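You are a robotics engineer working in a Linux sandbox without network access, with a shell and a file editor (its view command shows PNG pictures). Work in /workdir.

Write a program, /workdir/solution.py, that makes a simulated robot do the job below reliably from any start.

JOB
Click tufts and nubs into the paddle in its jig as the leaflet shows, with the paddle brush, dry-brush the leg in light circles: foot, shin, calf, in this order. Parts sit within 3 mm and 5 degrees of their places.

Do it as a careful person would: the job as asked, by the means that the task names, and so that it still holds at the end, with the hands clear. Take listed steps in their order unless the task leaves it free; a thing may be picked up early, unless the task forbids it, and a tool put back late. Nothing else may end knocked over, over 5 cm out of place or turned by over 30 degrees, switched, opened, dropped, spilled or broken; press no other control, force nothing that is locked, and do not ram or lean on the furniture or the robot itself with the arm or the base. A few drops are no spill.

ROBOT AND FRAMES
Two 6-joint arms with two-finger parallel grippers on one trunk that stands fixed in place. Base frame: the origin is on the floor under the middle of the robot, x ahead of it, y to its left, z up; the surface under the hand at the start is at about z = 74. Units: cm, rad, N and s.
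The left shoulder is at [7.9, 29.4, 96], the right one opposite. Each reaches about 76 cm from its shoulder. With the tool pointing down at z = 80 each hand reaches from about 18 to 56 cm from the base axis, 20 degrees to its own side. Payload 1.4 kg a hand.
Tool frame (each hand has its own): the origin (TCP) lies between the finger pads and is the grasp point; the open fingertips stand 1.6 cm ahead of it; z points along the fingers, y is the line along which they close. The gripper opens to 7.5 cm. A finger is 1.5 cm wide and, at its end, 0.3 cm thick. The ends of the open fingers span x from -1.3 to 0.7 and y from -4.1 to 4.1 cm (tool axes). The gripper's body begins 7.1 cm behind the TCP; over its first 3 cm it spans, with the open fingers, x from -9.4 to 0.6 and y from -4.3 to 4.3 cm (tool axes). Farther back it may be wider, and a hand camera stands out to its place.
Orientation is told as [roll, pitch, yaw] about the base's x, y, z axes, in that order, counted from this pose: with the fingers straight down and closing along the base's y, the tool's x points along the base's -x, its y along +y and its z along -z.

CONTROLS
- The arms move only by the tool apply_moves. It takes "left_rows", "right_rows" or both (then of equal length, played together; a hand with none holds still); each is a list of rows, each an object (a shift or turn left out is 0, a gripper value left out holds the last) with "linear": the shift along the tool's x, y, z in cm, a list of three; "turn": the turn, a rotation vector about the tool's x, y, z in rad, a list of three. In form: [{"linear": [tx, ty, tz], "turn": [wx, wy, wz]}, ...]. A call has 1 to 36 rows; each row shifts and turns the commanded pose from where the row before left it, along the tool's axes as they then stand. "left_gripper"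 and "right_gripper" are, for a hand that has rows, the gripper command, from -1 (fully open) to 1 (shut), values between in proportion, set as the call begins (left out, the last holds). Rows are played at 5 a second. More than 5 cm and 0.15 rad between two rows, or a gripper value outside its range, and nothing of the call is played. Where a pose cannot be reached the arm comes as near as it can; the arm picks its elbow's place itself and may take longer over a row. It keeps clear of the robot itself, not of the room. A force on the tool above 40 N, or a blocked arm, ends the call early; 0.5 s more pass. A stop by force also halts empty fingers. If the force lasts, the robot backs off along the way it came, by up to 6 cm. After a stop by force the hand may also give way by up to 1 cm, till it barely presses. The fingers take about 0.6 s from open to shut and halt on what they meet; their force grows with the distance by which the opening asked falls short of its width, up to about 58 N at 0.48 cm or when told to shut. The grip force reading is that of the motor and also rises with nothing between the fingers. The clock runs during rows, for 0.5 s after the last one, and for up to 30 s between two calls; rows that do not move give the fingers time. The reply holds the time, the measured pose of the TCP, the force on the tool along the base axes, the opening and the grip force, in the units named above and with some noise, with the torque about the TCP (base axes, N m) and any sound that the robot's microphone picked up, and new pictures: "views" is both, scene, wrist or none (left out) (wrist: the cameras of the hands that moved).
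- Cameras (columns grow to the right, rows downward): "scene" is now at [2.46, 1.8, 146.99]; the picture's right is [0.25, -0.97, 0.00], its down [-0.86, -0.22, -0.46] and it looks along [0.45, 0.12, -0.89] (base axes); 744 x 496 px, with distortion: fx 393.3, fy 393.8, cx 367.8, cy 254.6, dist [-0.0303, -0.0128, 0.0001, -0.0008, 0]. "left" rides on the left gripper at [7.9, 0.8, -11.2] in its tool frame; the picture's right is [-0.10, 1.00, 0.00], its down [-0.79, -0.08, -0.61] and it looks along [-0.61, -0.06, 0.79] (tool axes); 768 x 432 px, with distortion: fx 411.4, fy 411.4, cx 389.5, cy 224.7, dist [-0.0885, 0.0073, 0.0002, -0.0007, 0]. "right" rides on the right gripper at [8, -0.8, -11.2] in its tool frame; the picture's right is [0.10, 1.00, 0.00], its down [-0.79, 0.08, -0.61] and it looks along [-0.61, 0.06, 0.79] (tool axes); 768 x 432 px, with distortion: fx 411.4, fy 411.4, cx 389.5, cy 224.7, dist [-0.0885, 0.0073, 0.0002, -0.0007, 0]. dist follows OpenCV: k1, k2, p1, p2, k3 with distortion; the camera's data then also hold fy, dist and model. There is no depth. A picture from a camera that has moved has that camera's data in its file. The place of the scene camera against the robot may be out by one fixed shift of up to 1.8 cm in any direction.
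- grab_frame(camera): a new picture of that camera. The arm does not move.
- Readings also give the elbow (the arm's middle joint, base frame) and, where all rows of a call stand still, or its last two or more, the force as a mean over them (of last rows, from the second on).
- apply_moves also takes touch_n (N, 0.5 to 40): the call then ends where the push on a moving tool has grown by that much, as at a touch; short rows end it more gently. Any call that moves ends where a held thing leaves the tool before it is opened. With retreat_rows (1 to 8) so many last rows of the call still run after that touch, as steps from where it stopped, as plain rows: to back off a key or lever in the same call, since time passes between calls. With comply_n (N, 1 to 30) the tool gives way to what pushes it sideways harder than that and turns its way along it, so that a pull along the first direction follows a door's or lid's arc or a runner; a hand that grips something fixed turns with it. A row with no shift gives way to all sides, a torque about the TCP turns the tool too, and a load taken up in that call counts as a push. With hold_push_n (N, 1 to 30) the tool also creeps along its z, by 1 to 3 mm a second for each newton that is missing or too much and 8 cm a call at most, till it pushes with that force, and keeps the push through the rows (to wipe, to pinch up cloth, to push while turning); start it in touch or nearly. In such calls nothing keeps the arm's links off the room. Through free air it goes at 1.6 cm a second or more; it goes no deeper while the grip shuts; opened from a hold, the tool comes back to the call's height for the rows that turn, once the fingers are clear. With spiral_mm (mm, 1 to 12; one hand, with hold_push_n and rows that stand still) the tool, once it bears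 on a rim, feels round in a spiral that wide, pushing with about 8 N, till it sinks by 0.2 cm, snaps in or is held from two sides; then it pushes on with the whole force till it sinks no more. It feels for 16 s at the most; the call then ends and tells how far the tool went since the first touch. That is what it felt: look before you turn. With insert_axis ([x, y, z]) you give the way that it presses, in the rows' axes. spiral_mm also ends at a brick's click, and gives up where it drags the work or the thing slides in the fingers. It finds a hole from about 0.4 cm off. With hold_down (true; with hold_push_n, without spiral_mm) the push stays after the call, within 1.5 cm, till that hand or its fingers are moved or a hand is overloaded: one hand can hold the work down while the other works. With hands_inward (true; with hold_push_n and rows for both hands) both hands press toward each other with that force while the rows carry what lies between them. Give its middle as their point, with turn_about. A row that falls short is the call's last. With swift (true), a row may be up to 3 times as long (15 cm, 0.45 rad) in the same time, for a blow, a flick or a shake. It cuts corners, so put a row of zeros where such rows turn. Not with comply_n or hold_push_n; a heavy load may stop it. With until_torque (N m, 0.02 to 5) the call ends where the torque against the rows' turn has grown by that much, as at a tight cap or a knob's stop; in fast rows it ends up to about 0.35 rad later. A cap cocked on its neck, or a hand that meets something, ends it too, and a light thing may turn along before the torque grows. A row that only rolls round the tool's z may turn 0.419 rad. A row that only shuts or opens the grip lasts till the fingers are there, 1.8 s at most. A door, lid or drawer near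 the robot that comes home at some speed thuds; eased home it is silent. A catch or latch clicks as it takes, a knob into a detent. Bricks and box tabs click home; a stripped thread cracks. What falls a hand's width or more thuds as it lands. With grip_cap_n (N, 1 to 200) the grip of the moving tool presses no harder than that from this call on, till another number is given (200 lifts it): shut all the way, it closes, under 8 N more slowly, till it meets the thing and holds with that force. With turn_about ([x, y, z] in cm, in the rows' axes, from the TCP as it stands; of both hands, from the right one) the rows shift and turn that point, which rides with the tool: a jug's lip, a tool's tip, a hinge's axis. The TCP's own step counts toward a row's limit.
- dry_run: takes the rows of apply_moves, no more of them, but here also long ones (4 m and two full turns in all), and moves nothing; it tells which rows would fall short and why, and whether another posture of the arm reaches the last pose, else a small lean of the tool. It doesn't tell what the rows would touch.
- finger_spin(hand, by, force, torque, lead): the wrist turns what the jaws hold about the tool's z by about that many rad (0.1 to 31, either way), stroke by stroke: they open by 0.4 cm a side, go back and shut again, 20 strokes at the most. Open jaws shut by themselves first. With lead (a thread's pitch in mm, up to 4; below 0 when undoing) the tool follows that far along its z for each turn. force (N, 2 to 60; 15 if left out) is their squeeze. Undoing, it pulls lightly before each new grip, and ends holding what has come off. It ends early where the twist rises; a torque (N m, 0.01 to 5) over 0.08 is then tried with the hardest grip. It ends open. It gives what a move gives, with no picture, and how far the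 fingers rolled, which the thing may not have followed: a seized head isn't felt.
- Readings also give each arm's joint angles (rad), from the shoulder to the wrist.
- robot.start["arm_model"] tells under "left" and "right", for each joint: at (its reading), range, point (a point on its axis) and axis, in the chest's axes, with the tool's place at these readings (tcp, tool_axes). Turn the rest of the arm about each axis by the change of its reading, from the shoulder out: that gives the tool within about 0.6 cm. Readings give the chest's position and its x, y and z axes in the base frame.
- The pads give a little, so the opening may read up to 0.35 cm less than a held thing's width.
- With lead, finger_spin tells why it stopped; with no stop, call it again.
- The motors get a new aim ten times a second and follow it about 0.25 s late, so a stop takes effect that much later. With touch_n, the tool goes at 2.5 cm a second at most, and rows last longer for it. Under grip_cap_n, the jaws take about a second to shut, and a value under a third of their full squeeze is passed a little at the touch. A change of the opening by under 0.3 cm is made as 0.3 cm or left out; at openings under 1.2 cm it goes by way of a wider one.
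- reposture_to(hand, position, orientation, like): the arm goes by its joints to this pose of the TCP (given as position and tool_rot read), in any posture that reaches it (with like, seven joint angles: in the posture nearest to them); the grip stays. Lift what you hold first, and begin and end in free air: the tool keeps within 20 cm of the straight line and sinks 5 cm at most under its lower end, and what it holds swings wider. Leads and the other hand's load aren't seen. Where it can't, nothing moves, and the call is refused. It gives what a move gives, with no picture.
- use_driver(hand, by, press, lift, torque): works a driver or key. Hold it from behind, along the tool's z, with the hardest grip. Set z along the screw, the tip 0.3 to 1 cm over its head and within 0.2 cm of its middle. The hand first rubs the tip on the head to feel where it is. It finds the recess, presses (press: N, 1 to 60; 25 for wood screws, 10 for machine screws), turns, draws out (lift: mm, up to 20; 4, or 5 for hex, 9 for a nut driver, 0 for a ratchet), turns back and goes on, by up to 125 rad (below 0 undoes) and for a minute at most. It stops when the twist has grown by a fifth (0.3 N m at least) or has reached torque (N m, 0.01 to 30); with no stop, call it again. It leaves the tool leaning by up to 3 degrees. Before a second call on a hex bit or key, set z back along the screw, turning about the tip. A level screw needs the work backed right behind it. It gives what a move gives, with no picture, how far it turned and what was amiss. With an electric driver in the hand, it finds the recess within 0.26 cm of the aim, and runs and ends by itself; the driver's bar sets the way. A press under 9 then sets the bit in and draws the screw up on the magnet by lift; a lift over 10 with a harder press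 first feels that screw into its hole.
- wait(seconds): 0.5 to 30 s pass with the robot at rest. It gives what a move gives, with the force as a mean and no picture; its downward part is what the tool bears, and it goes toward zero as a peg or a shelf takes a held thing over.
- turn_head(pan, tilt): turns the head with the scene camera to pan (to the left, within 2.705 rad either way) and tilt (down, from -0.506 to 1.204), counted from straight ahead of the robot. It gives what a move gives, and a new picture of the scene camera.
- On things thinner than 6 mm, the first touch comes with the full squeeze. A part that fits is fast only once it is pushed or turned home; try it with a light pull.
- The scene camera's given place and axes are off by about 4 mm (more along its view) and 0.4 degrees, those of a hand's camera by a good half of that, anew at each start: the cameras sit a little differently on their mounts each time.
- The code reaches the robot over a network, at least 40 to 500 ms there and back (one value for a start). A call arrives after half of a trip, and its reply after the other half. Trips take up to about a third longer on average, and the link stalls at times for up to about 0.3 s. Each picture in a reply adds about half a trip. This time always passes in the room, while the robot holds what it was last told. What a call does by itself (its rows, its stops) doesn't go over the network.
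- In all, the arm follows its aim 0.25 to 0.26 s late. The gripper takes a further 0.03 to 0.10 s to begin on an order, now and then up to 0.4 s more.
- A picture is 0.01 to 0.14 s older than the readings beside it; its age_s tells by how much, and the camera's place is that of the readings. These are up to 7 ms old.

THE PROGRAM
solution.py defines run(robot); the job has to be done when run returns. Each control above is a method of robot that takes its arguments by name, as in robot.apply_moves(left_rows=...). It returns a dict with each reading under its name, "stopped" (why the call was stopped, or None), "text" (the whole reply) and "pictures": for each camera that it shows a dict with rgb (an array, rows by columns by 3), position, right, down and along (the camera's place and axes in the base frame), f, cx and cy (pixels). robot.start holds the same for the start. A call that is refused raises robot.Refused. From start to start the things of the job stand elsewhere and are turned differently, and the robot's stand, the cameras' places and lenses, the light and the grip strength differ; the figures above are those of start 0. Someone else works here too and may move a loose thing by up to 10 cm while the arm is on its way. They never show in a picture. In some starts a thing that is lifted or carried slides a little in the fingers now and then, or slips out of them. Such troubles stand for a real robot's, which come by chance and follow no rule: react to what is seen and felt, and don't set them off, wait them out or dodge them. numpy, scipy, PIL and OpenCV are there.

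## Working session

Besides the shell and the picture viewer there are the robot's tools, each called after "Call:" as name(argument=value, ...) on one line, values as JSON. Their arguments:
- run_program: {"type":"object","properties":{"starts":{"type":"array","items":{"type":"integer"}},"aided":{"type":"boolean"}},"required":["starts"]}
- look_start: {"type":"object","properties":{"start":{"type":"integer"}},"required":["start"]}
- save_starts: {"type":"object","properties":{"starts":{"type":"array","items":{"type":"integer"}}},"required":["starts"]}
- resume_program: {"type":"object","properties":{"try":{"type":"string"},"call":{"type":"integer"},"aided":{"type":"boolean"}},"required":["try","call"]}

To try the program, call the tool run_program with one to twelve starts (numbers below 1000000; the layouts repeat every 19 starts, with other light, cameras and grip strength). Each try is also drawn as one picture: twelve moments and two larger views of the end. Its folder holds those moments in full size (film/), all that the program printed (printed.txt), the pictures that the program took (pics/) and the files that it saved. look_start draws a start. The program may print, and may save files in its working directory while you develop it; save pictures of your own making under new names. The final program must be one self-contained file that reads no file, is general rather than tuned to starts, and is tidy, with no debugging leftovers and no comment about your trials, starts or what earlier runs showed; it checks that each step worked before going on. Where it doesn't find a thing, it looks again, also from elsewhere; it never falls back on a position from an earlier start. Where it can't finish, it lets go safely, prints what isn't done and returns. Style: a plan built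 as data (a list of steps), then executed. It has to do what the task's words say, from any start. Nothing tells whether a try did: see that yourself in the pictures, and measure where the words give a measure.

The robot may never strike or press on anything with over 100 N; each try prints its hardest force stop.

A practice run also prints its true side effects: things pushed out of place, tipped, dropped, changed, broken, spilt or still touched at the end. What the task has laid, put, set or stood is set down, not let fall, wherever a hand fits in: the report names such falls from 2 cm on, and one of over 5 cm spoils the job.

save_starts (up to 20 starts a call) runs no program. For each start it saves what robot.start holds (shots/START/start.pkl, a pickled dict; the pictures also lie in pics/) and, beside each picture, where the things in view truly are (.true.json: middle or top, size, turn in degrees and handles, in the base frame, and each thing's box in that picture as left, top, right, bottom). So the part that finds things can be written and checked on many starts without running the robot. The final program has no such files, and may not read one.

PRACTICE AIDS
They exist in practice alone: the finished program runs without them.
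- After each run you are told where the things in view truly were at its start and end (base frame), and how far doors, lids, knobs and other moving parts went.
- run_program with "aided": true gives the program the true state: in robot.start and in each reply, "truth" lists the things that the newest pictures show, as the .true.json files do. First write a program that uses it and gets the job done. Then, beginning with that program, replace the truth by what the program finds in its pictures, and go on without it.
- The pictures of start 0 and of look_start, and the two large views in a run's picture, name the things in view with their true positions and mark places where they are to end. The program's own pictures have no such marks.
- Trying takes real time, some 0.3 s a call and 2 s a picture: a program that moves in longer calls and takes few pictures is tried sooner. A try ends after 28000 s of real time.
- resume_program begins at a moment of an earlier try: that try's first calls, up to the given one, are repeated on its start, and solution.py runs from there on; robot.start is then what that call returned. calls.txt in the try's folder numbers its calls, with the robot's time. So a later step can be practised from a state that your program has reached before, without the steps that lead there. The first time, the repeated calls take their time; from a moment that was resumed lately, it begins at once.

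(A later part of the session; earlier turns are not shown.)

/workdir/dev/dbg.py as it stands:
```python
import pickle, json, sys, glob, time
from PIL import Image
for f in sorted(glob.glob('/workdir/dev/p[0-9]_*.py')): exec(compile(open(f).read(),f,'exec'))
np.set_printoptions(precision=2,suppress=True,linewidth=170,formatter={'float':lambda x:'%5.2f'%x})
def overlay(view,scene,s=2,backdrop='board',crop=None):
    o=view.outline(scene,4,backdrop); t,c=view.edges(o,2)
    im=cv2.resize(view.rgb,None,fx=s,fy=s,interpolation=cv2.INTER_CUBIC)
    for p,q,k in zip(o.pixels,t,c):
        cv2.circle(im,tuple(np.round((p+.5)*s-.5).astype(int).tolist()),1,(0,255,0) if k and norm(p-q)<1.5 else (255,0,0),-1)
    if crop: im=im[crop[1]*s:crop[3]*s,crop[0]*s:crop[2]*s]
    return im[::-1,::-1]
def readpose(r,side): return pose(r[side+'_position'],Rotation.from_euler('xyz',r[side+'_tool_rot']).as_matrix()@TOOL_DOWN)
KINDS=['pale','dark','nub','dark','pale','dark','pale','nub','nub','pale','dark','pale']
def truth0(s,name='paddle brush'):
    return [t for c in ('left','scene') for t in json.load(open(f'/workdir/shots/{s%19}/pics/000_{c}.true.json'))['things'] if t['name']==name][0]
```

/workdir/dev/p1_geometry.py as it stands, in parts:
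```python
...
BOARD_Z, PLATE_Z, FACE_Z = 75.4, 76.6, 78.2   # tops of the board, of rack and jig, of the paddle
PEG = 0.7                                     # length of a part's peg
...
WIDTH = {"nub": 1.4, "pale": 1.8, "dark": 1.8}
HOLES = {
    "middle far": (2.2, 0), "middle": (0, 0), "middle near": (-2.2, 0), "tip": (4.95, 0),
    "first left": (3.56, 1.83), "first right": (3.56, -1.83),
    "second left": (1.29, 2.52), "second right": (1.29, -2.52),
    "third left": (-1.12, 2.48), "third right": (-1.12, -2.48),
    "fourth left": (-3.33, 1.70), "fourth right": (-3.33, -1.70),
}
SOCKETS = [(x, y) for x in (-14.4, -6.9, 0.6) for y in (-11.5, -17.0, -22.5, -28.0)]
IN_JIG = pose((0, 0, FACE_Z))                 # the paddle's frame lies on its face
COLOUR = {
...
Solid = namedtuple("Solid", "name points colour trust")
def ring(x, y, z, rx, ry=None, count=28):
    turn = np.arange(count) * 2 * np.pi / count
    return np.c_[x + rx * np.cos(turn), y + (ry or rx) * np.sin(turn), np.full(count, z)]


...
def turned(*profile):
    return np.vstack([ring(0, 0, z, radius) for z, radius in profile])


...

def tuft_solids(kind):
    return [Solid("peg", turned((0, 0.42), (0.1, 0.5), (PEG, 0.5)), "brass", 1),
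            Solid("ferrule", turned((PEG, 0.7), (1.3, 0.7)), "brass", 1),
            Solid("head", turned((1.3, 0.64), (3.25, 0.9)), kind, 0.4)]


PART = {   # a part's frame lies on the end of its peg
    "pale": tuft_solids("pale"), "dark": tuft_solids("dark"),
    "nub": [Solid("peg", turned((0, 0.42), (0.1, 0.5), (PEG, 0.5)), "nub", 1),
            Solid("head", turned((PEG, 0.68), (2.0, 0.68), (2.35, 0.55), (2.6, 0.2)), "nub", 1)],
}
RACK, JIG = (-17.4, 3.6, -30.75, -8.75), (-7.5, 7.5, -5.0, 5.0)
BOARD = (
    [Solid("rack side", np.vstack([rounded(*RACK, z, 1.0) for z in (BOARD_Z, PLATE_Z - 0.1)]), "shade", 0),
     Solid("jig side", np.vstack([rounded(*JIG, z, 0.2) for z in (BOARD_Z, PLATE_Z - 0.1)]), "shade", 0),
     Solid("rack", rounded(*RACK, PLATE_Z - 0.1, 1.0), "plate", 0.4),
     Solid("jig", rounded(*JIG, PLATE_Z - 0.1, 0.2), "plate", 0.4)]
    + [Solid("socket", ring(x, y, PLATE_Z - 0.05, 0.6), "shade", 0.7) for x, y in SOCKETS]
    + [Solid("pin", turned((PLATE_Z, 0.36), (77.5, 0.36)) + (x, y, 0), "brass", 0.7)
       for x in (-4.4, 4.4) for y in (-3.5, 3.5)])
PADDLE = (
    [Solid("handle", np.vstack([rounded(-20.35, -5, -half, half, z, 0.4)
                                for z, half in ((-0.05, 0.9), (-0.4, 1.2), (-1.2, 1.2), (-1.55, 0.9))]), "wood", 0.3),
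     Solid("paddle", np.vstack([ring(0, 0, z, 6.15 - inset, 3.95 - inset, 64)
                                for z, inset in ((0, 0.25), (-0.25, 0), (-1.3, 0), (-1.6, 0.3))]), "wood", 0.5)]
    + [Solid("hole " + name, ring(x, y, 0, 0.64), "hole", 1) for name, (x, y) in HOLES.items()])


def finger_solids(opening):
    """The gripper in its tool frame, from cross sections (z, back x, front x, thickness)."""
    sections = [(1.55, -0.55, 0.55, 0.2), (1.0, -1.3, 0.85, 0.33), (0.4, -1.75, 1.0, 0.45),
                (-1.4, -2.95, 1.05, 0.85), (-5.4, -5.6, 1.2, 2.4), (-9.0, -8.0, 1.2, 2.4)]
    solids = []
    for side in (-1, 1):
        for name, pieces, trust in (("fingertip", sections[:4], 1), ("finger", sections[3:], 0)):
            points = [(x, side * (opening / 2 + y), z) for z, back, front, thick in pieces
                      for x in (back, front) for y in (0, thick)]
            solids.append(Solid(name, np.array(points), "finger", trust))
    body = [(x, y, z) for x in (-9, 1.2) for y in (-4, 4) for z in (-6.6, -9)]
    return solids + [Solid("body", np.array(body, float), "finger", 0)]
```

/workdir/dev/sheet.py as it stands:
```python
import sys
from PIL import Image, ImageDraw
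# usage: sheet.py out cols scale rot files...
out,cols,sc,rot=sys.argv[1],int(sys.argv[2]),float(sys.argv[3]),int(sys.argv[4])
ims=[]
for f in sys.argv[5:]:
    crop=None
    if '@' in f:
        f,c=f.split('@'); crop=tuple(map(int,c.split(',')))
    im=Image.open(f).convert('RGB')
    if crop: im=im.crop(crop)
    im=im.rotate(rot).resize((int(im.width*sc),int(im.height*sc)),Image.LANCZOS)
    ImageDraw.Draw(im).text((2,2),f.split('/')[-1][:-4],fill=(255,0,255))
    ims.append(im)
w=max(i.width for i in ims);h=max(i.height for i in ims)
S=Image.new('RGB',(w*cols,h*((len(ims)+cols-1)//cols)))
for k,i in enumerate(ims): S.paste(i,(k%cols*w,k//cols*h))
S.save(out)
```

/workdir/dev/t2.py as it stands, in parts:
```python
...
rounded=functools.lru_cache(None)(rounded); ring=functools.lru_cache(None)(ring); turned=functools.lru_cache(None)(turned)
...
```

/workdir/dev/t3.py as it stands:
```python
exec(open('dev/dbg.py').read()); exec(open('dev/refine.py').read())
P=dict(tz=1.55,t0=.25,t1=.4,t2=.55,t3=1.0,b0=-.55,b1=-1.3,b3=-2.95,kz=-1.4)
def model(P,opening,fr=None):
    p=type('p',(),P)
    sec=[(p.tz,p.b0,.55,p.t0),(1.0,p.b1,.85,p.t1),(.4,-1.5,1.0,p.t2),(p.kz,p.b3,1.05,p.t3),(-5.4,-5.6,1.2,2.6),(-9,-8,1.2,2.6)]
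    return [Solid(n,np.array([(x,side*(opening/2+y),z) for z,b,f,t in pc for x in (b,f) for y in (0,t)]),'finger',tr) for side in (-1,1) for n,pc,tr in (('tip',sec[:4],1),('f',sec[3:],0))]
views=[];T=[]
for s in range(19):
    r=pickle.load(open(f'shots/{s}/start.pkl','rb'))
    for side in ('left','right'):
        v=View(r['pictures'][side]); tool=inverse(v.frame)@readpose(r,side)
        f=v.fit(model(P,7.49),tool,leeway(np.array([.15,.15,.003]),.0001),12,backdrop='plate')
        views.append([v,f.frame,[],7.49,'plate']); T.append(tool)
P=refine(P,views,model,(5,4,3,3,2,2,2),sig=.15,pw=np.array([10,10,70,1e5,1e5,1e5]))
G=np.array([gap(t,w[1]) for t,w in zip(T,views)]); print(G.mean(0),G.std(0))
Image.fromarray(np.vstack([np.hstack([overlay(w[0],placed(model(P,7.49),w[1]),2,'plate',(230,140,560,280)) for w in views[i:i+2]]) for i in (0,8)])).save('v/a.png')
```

View /workdir/start0/pics/000_scene.png

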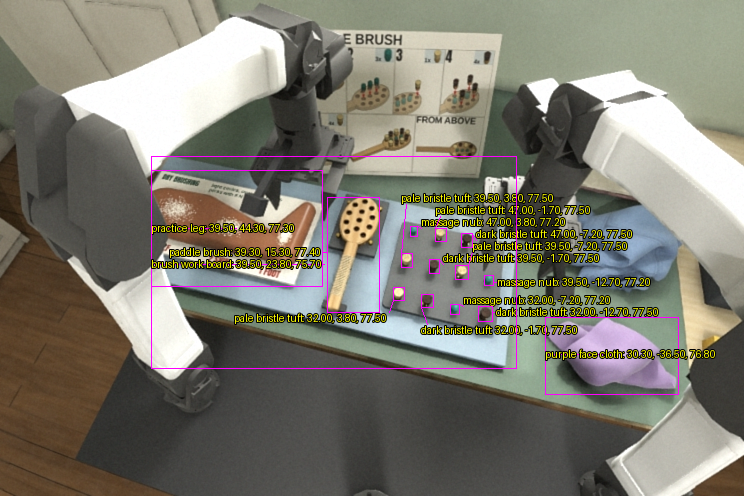

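```bash
cd /workdir && ls runs/005_start4/pics runs/004_start0/pics runs/002_start0/pics | tr '\n' ' ' | sed 's/[0-9a-z_]*\.json//g'; f=$(ls runs/005_start4/pics/*scene.png | tail -1); python3 dev/sheet.py v/a.png 1 2 0 $f
```

```text
runs/002_start0/pics:  000_left.png  000_right.png  000_scene.png  002_left.png  004_left.png  005_left.png  006_left.png  008_left.png  009_left.png  010_left.png  012_left.png  013_left.png  015_left.png  016_left.png  018_scene.png  runs/004_start0/pics:  000_left.png  000_right.png  000_scene.png  002_left.png  005_left.png  009_left.png  010_right.png  011_left.png  012_right.png  013_left.png  015_right.png  018_left.png  020_left.png  021_left.png  023_left.png  026_left.png  028_left.png  031_left.png  033_left.png  035_left.png  037_left.png  041_left.png  042_right.png  043_left.png  045_right.png  046_left.png  047_right.png  051_left.png  052_left.png  053_left.png  055_left.png  058_left.png  059_left.png  runs/005_start4/pics:  000_left.png  000_right.png  000_scene.png  002_left.png  003_left.png  005_left.png  006_left.png  007_left.png  009_left.png  010_left.png  012_left.png  013_left.png  014_left.png  015_left.png  017_left.png  019_scene.png  020_right.png  021_right.png  022_right.png 
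```

View /workdir/v/a.png

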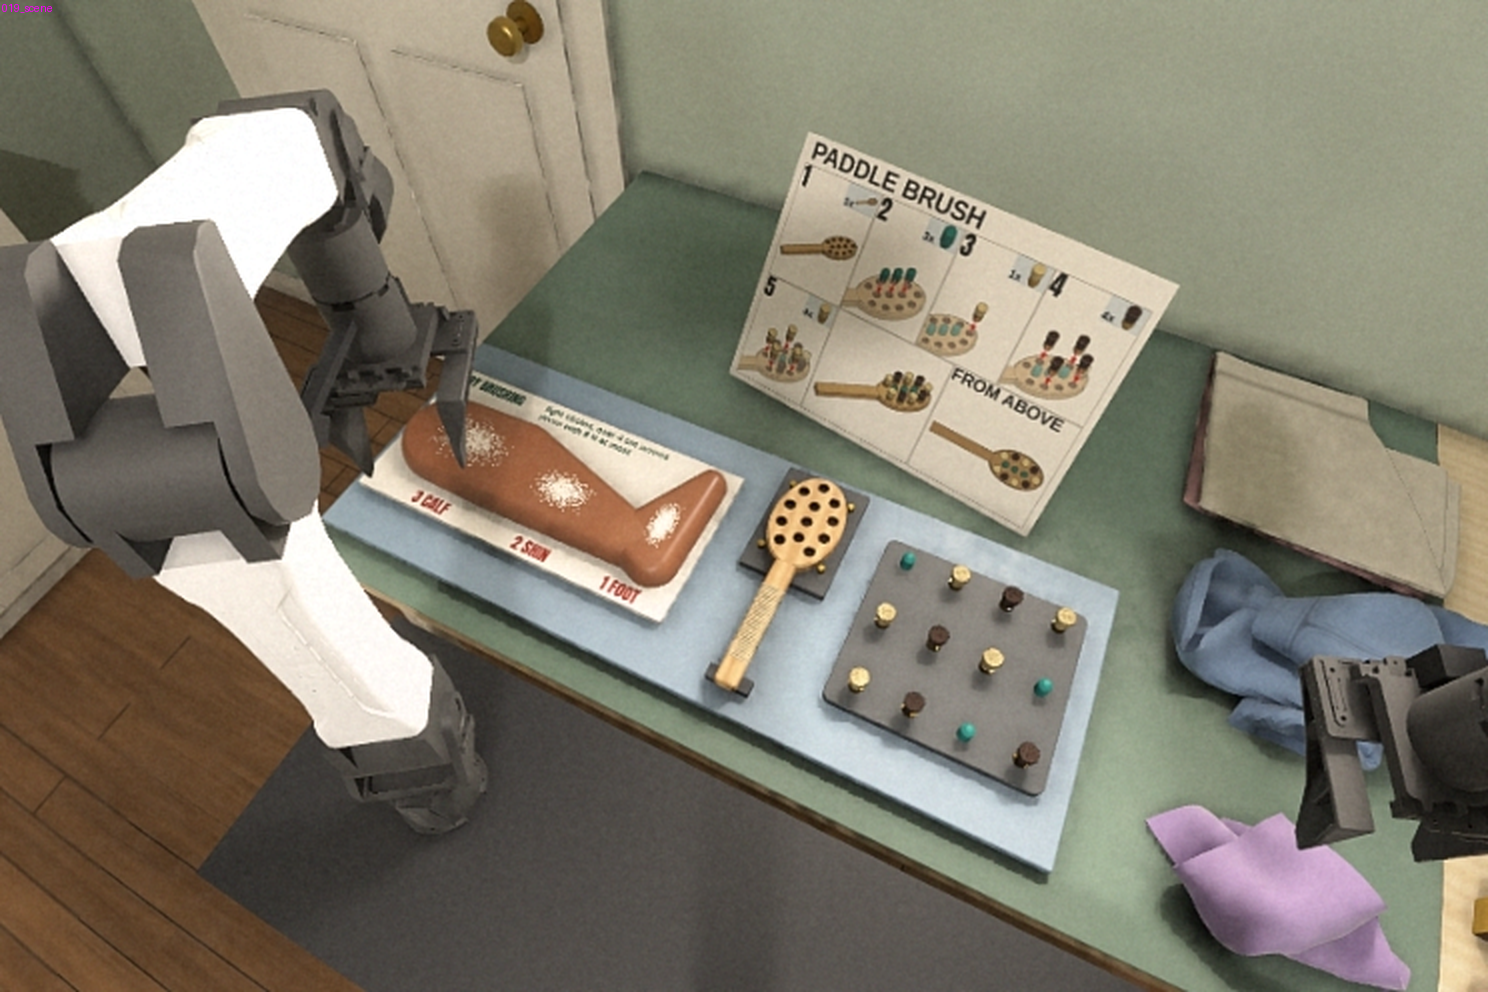

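```bash
cd /workdir && P=runs/004_start0/pics; python3 dev/sheet.py v/a.png 2 1 180 $P/005_left.png $P/011_left.png $P/013_left.png $P/021_left.png $P/046_left.png $P/053_left.png
```

```text
(no output)
```

View /workdir/v/a.png

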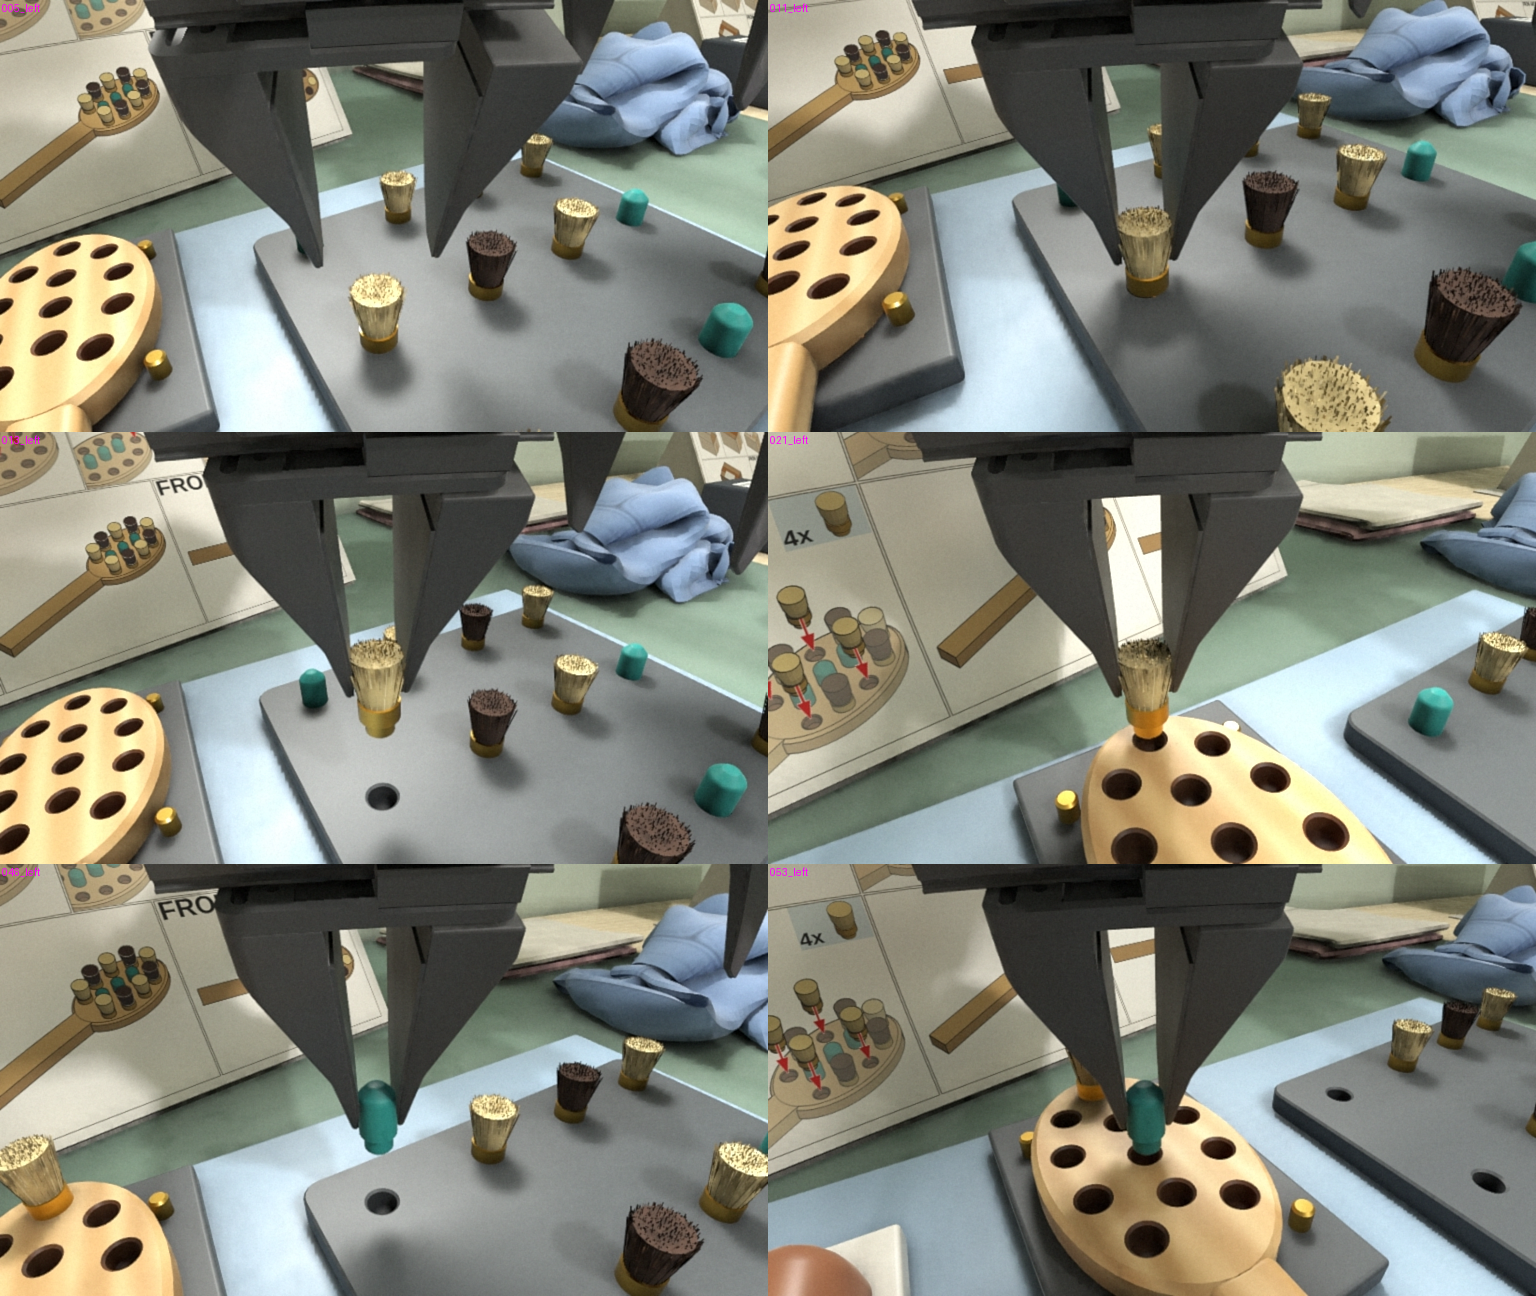

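```bash
cd /workdir && df -h . | tail -1 && python3 - <<'E'
import re
s=open('dev/p1_geometry.py').read()
a=s.index('HOLES = {'); b=s.index('IN_JIG =')
s=s[:a]+'''HOLES = {
    "middle far": (2.2, 0), "middle": (0, 0), "middle near": (-2.2, 0), "tip": (4.93, 0),
    "first left": (3.55, 1.84), "first right": (3.55, -1.84),
    "second left": (1.29, 2.53), "second right": (1.29, -2.53),
    "third left": (-1.12, 2.49), "third right": (-1.12, -2.49),
    "fourth left": (-3.32, 1.71), "fourth right": (-3.32, -1.71),
}
SOCKETS = [(x, y) for x in (-14.3, -6.8, 0.7) for y in (-11.5, -17.0, -22.5, -28.0)]
'''+s[b:]
a=s.index('def tuft_solids'); b=s.index('def finger_solids')
s=s[:a]+'''def tuft_solids(kind):
    return [Solid("peg", turned((0, 0.42), (0.1, 0.5), (PEG, 0.5)), "brass", 1),
            Solid("ferrule", turned((PEG, 0.73), (1.4, 0.73)), "brass", 1),
            Solid("head", turned((1.4, 0.69), (3.25, 0.93)), kind, 0.4)]


PART = {   # a part's frame lies on the end of its peg
    "pale": tuft_solids("pale"), "dark": tuft_solids("dark"),
    "nub": [Solid("peg", turned((0, 0.42), (0.1, 0.5), (PEG, 0.5)), "nub", 1),
            Solid("head", turned((PEG, 0.69), (2.12, 0.69), (2.35, 0.54), (2.52, 0.37)), "nub", 1)],
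}
RACK, JIG = (-16.78, 3.2, -30.75, -8.82), (-6.78, 7.18, -4.97, 4.97)
BOARD = (
    [Solid("rack side", np.vstack([rounded(*RACK, z, 0.8) for z in (BOARD_Z, PLATE_Z - 0.1)]), "shade", 0),
     Solid("jig side", np.vstack([rounded(*JIG, z, 0.2) for z in (BOARD_Z, PLATE_Z - 0.1)]), "shade", 0),
     Solid("rack", rounded(*RACK, PLATE_Z - 0.12, 0.8), "plate", 0.4),
     Solid("jig", rounded(*JIG, PLATE_Z - 0.06, 0.2), "plate", 0.4)]
    + [Solid("socket", ring(x, y, PLATE_Z, 0.68), "shade", 0.7) for x, y in SOCKETS]
    + [Solid("pin", turned((PLATE_Z, 0.37), (77.44, 0.37)) + (x, y, 0), "brass", 0.7)
       for x in (-4.09, 4.09) for y in (-3.52, 3.52)])
PADDLE = (
    [Solid("handle", np.vstack([rounded(-20.15, -5, -half, half, z, 0.4)
                                for z, half in ((0, 0.9), (-0.35, 1.21), (-1.2, 1.21), (-1.55, 0.9))]), "wood", 0.3),
     Solid("paddle", np.vstack([ring(0.2, 0, z, 6.06 - inset, 3.96 - inset, 64)
                                for z, inset in ((0, 0.23), (-0.25, 0), (-1.3, 0), (-1.6, 0.3))]), "wood", 0.5)]
    + [Solid("hole " + name, ring(x, y, 0, 0.64), "hole", 1) for name, (x, y) in HOLES.items()])


'''+s[b:]
open('dev/p1_geometry.py','w').write(s)
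t=open('dev/t3.py').read()
t=t.replace("P=dict(tz=1.55,t0=.25,t1=.4,t2=.55,t3=1.0,b0=-.55,b1=-1.3,b3=-2.95,kz=-1.4)","P=dict(tz=1.55,t0=.2,t3=.9,b0=-.5,b3=-2.8,kz=-1.4,f0=.5,f3=.6)")
t=t.replace("sec=[(p.tz,p.b0,.55,p.t0),(1.0,p.b1,.85,p.t1),(.4,-1.5,1.0,p.t2),(p.kz,p.b3,1.05,p.t3),(-5.4,-5.6,1.2,2.6),(-9,-8,1.2,2.6)]","sec=[(p.tz,p.b0,p.f0,p.t0),(p.kz,p.b3,p.f3,p.t3),(-5.4,-5.6,.8,2.6),(-9,-8,.8,2.6)]").replace("sec[:4]","sec[:2]").replace("sec[3:]","sec[1:]")
open('dev/t3.py','w').write(t)
E
cat dev/t2.py | head -30; python3 dev/t3.py; python3 - <<'E'
import pickle
L=pickle.load(open('/workdir/runs/004_start0/log.pkl','rb'))
for r in L:
    if 'right' in r['pictures'] and 'left' not in r['pictures']:
        print(list(r)); print(r['text'][:300]); print({k:v for k,v in r['pictures']['right'].items() if k!='rgb'}); print(r['truth'][:2]); break
print(L[0]['arm_model']['left'])
E
```

```text
/dev/vda        252G  1.7G   80G   3% /
exec(open('dev/dbg.py').read()); exec(open('dev/refine.py').read())
import functools
rounded=functools.lru_cache(None)(rounded); ring=functools.lru_cache(None)(ring); turned=functools.lru_cache(None)(turned)
D=pickle.load(open('dev/views.pkl','rb'))
views=[[View(p),fr@IN_JIG,placed(finger_solids(op),ff)+placed(finger_solids(op+.8),ff@pose((0,0,.4))),sk,'board'] for p,fr,ff,op,sk in D[:12]+D[14:]]
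P=dict(hx=4.95,hy=2.52,hr=.64,sx=0,sy=0,r0=-17.1,r1=3.3,r2=-30.75,r3=-8.75,rz=76.5,rr=1,j0=-7.1,j1=7.1,jy=5,jz=76.5,px=4.2,py=3.5,pr=.36,pz=77.5,a=6.15,b=3.95,cx=0,i0=.25,i1=.3,hw=1.2,he=-20.35,ht=-.05,hb=-1.55,fr=.7,fz=.7,ft=1.3,cb=.64,ct=.9,cz=3.25,nr=.68,n0=.7,n1=2.,n2=.55,n3=.2,nt=2.6,sr=.6,sz=76.55)
def model(P,skip,fr):
    p=namedtuple('p',P)(**P) if 0 else type('p',(),P)
    R=(p.r0,p.r1,p.r2,p.r3); J=(p.j0,p.j1,-p.jy,p.jy); S=[(x+p.sx,y+p.sy) for x,y in SOCKETS]
    B=([Solid("rack side", np.vstack([rounded(*R, z, p.rr) for z in (BOARD_Z, p.rz)]), "shade", 0),
     Solid("jig side", np.vstack([rounded(*J, z, 0.2) for z in (BOARD_Z, p.jz)]), "shade", 0),
     Solid("rack", rounded(*R, p.rz, p.rr), "plate", 0.4), Solid("jig", rounded(*J, p.jz, 0.2), "plate", 0.4)]
    + [Solid("socket", ring(x, y, p.sz, p.sr), "shade", 0.7) for x, y in S]
    + [Solid("pin", turned((PLATE_Z, p.pr), (p.pz, p.pr)) + (x, y, 0), "brass", 0.7) for x in (-p.px, p.px) for y in (-p.py, p.py)])
    PD=([Solid("handle", np.vstack([rounded(p.he, -5, -half, half, z, 0.4) for z, half in ((p.ht, p.hw-.3), (-0.4, p.hw), (-1.2, p.hw), (p.hb, p.hw-.3))]), "wood", 0.3),
     Solid("paddle", np.vstack([ring(p.cx, 0, z, p.a - inset, p.b - inset, 64) for z, inset in ((0, p.i0), (-0.25, 0), (-1.3, 0), (-1.6, p.i1))]), "wood", 0.5)]
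    + [Solid("hole", ring(x*p.hx/4.95, y*p.hy/2.52, 0, p.hr), "hole", 1) for name, (x, y) in HOLES.items()])
    eye=inverse(fr)[:2,3]; parts=[]
    for i in sorted(range(12),key=lambda i:-norm(eye-SOCKETS[i])):
        if i in skip: continue
        k=KINDS[i]; o=np.array([*S[i],75.9-78.2])
        parts+=[Solid("head", turned((p.n0, p.nr), (p.n1, p.nr), (2.35, p.n2), (p.nt, p.n3))+o, "nub", 1)] if k=='nub' else [Solid("ferrule", turned((p.fz, p.fr), (p.ft, p.fr))+o, "brass", 1),Solid("head", turned((p.ft, p.cb), (p.cz, p.ct))+o, k, 0.4)]
    return [s._replace(points=s.points-(0,0,78.2)) for s in B]+PD+parts
refine(P,views,model,(9,7,5,4,3,2,2,2))
5 0.483
4 0.877
3 0.907
3 0.909
2 0.912
2 0.914
2 0.915
{'tz': 1.498, 't0': 0.276, 't3': 0.75, 'b0': -0.566, 'b3': -2.814, 'kz': -1.412, 'f0': 0.619, 'f3': 0.677}
[ 0.02  0.01  0.00 -0.00 -0.00 -0.00] [ 0.12  0.12  0.20  0.00  0.00  0.00]
['stopped', 'text', 'taken', 'truth', 'pictures']
taken
{'position': array([ 40.09, -23.74,  91.63]), 'right': array([-0.9962, -0.0729, -0.0467]), 'down': array([-0.0702,  0.3636,  0.9289]), 'along': array([-0.0507,  0.9287, -0.3674]), 'f': 411.4, 'cx': 389.5, 'cy': 224.7, 'fy': 411.4, 'dist': array([-0.0885,  0.0073,  0.0002, -0.0007,  0.    ]), 'model': 'radial', 'age_s': 0.041}
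[{'name': 'massage nub', 'centre': [32.0, -7.2, 77.2], 'size': [1.4, 1.4, 2.6], 'yaw': -90.0, 'tilt': 0, 'foot_top_z': [75.8, 78.5]}, {'name': 'massage nub', 'centre': [39.5, -12.7, 77.2], 'size': [1.4, 1.4, 2.6], 'yaw': -90.0, 'tilt': 0, 'foot_top_z': [75.8, 78.5]}]
{'at': [0.28588, 0.23719, 0.0, 1.53868, 1.35909, 1.5776, 0.27698], 'range': [[-2.58309, 3.01942], [-1.53589, 2.05949], [0.0, 0.0], [0.03491, 3.05433], [-1.53589, 1.53589], [0.03491, 3.10669], [-2.05949, 2.05949]], 'point': [[6.0, 30.0, -4.09], [7.92, 29.43, 0.0], [7.92, 29.43, 0.0], [13.87, 27.68, 25.66], [38.06, 20.58, 26.55], [41.89, 19.45, 19.17], [38.13, 20.58, 15.62]], 'axis': [[0.0, 0.0, -1.0], [0.282, 0.9594, 0.0], [0.0, 0.0, 0.0], [0.282, 0.9594, 0.0], [0.282, 0.9594, 0.0], [0.9594, -0.282, 0.0066], [-0.0083, -0.0047, 1.0]], 'slides': [False, False, False, False, False, False, False], 'tcp': [33.84, 20.68, 2.48], 'tool_axes': [[-0.9999, 0.0088, -0.0082], [0.0088, 1.0, 0.0047], [0.0083, 0.0047, -1.0]]}
```

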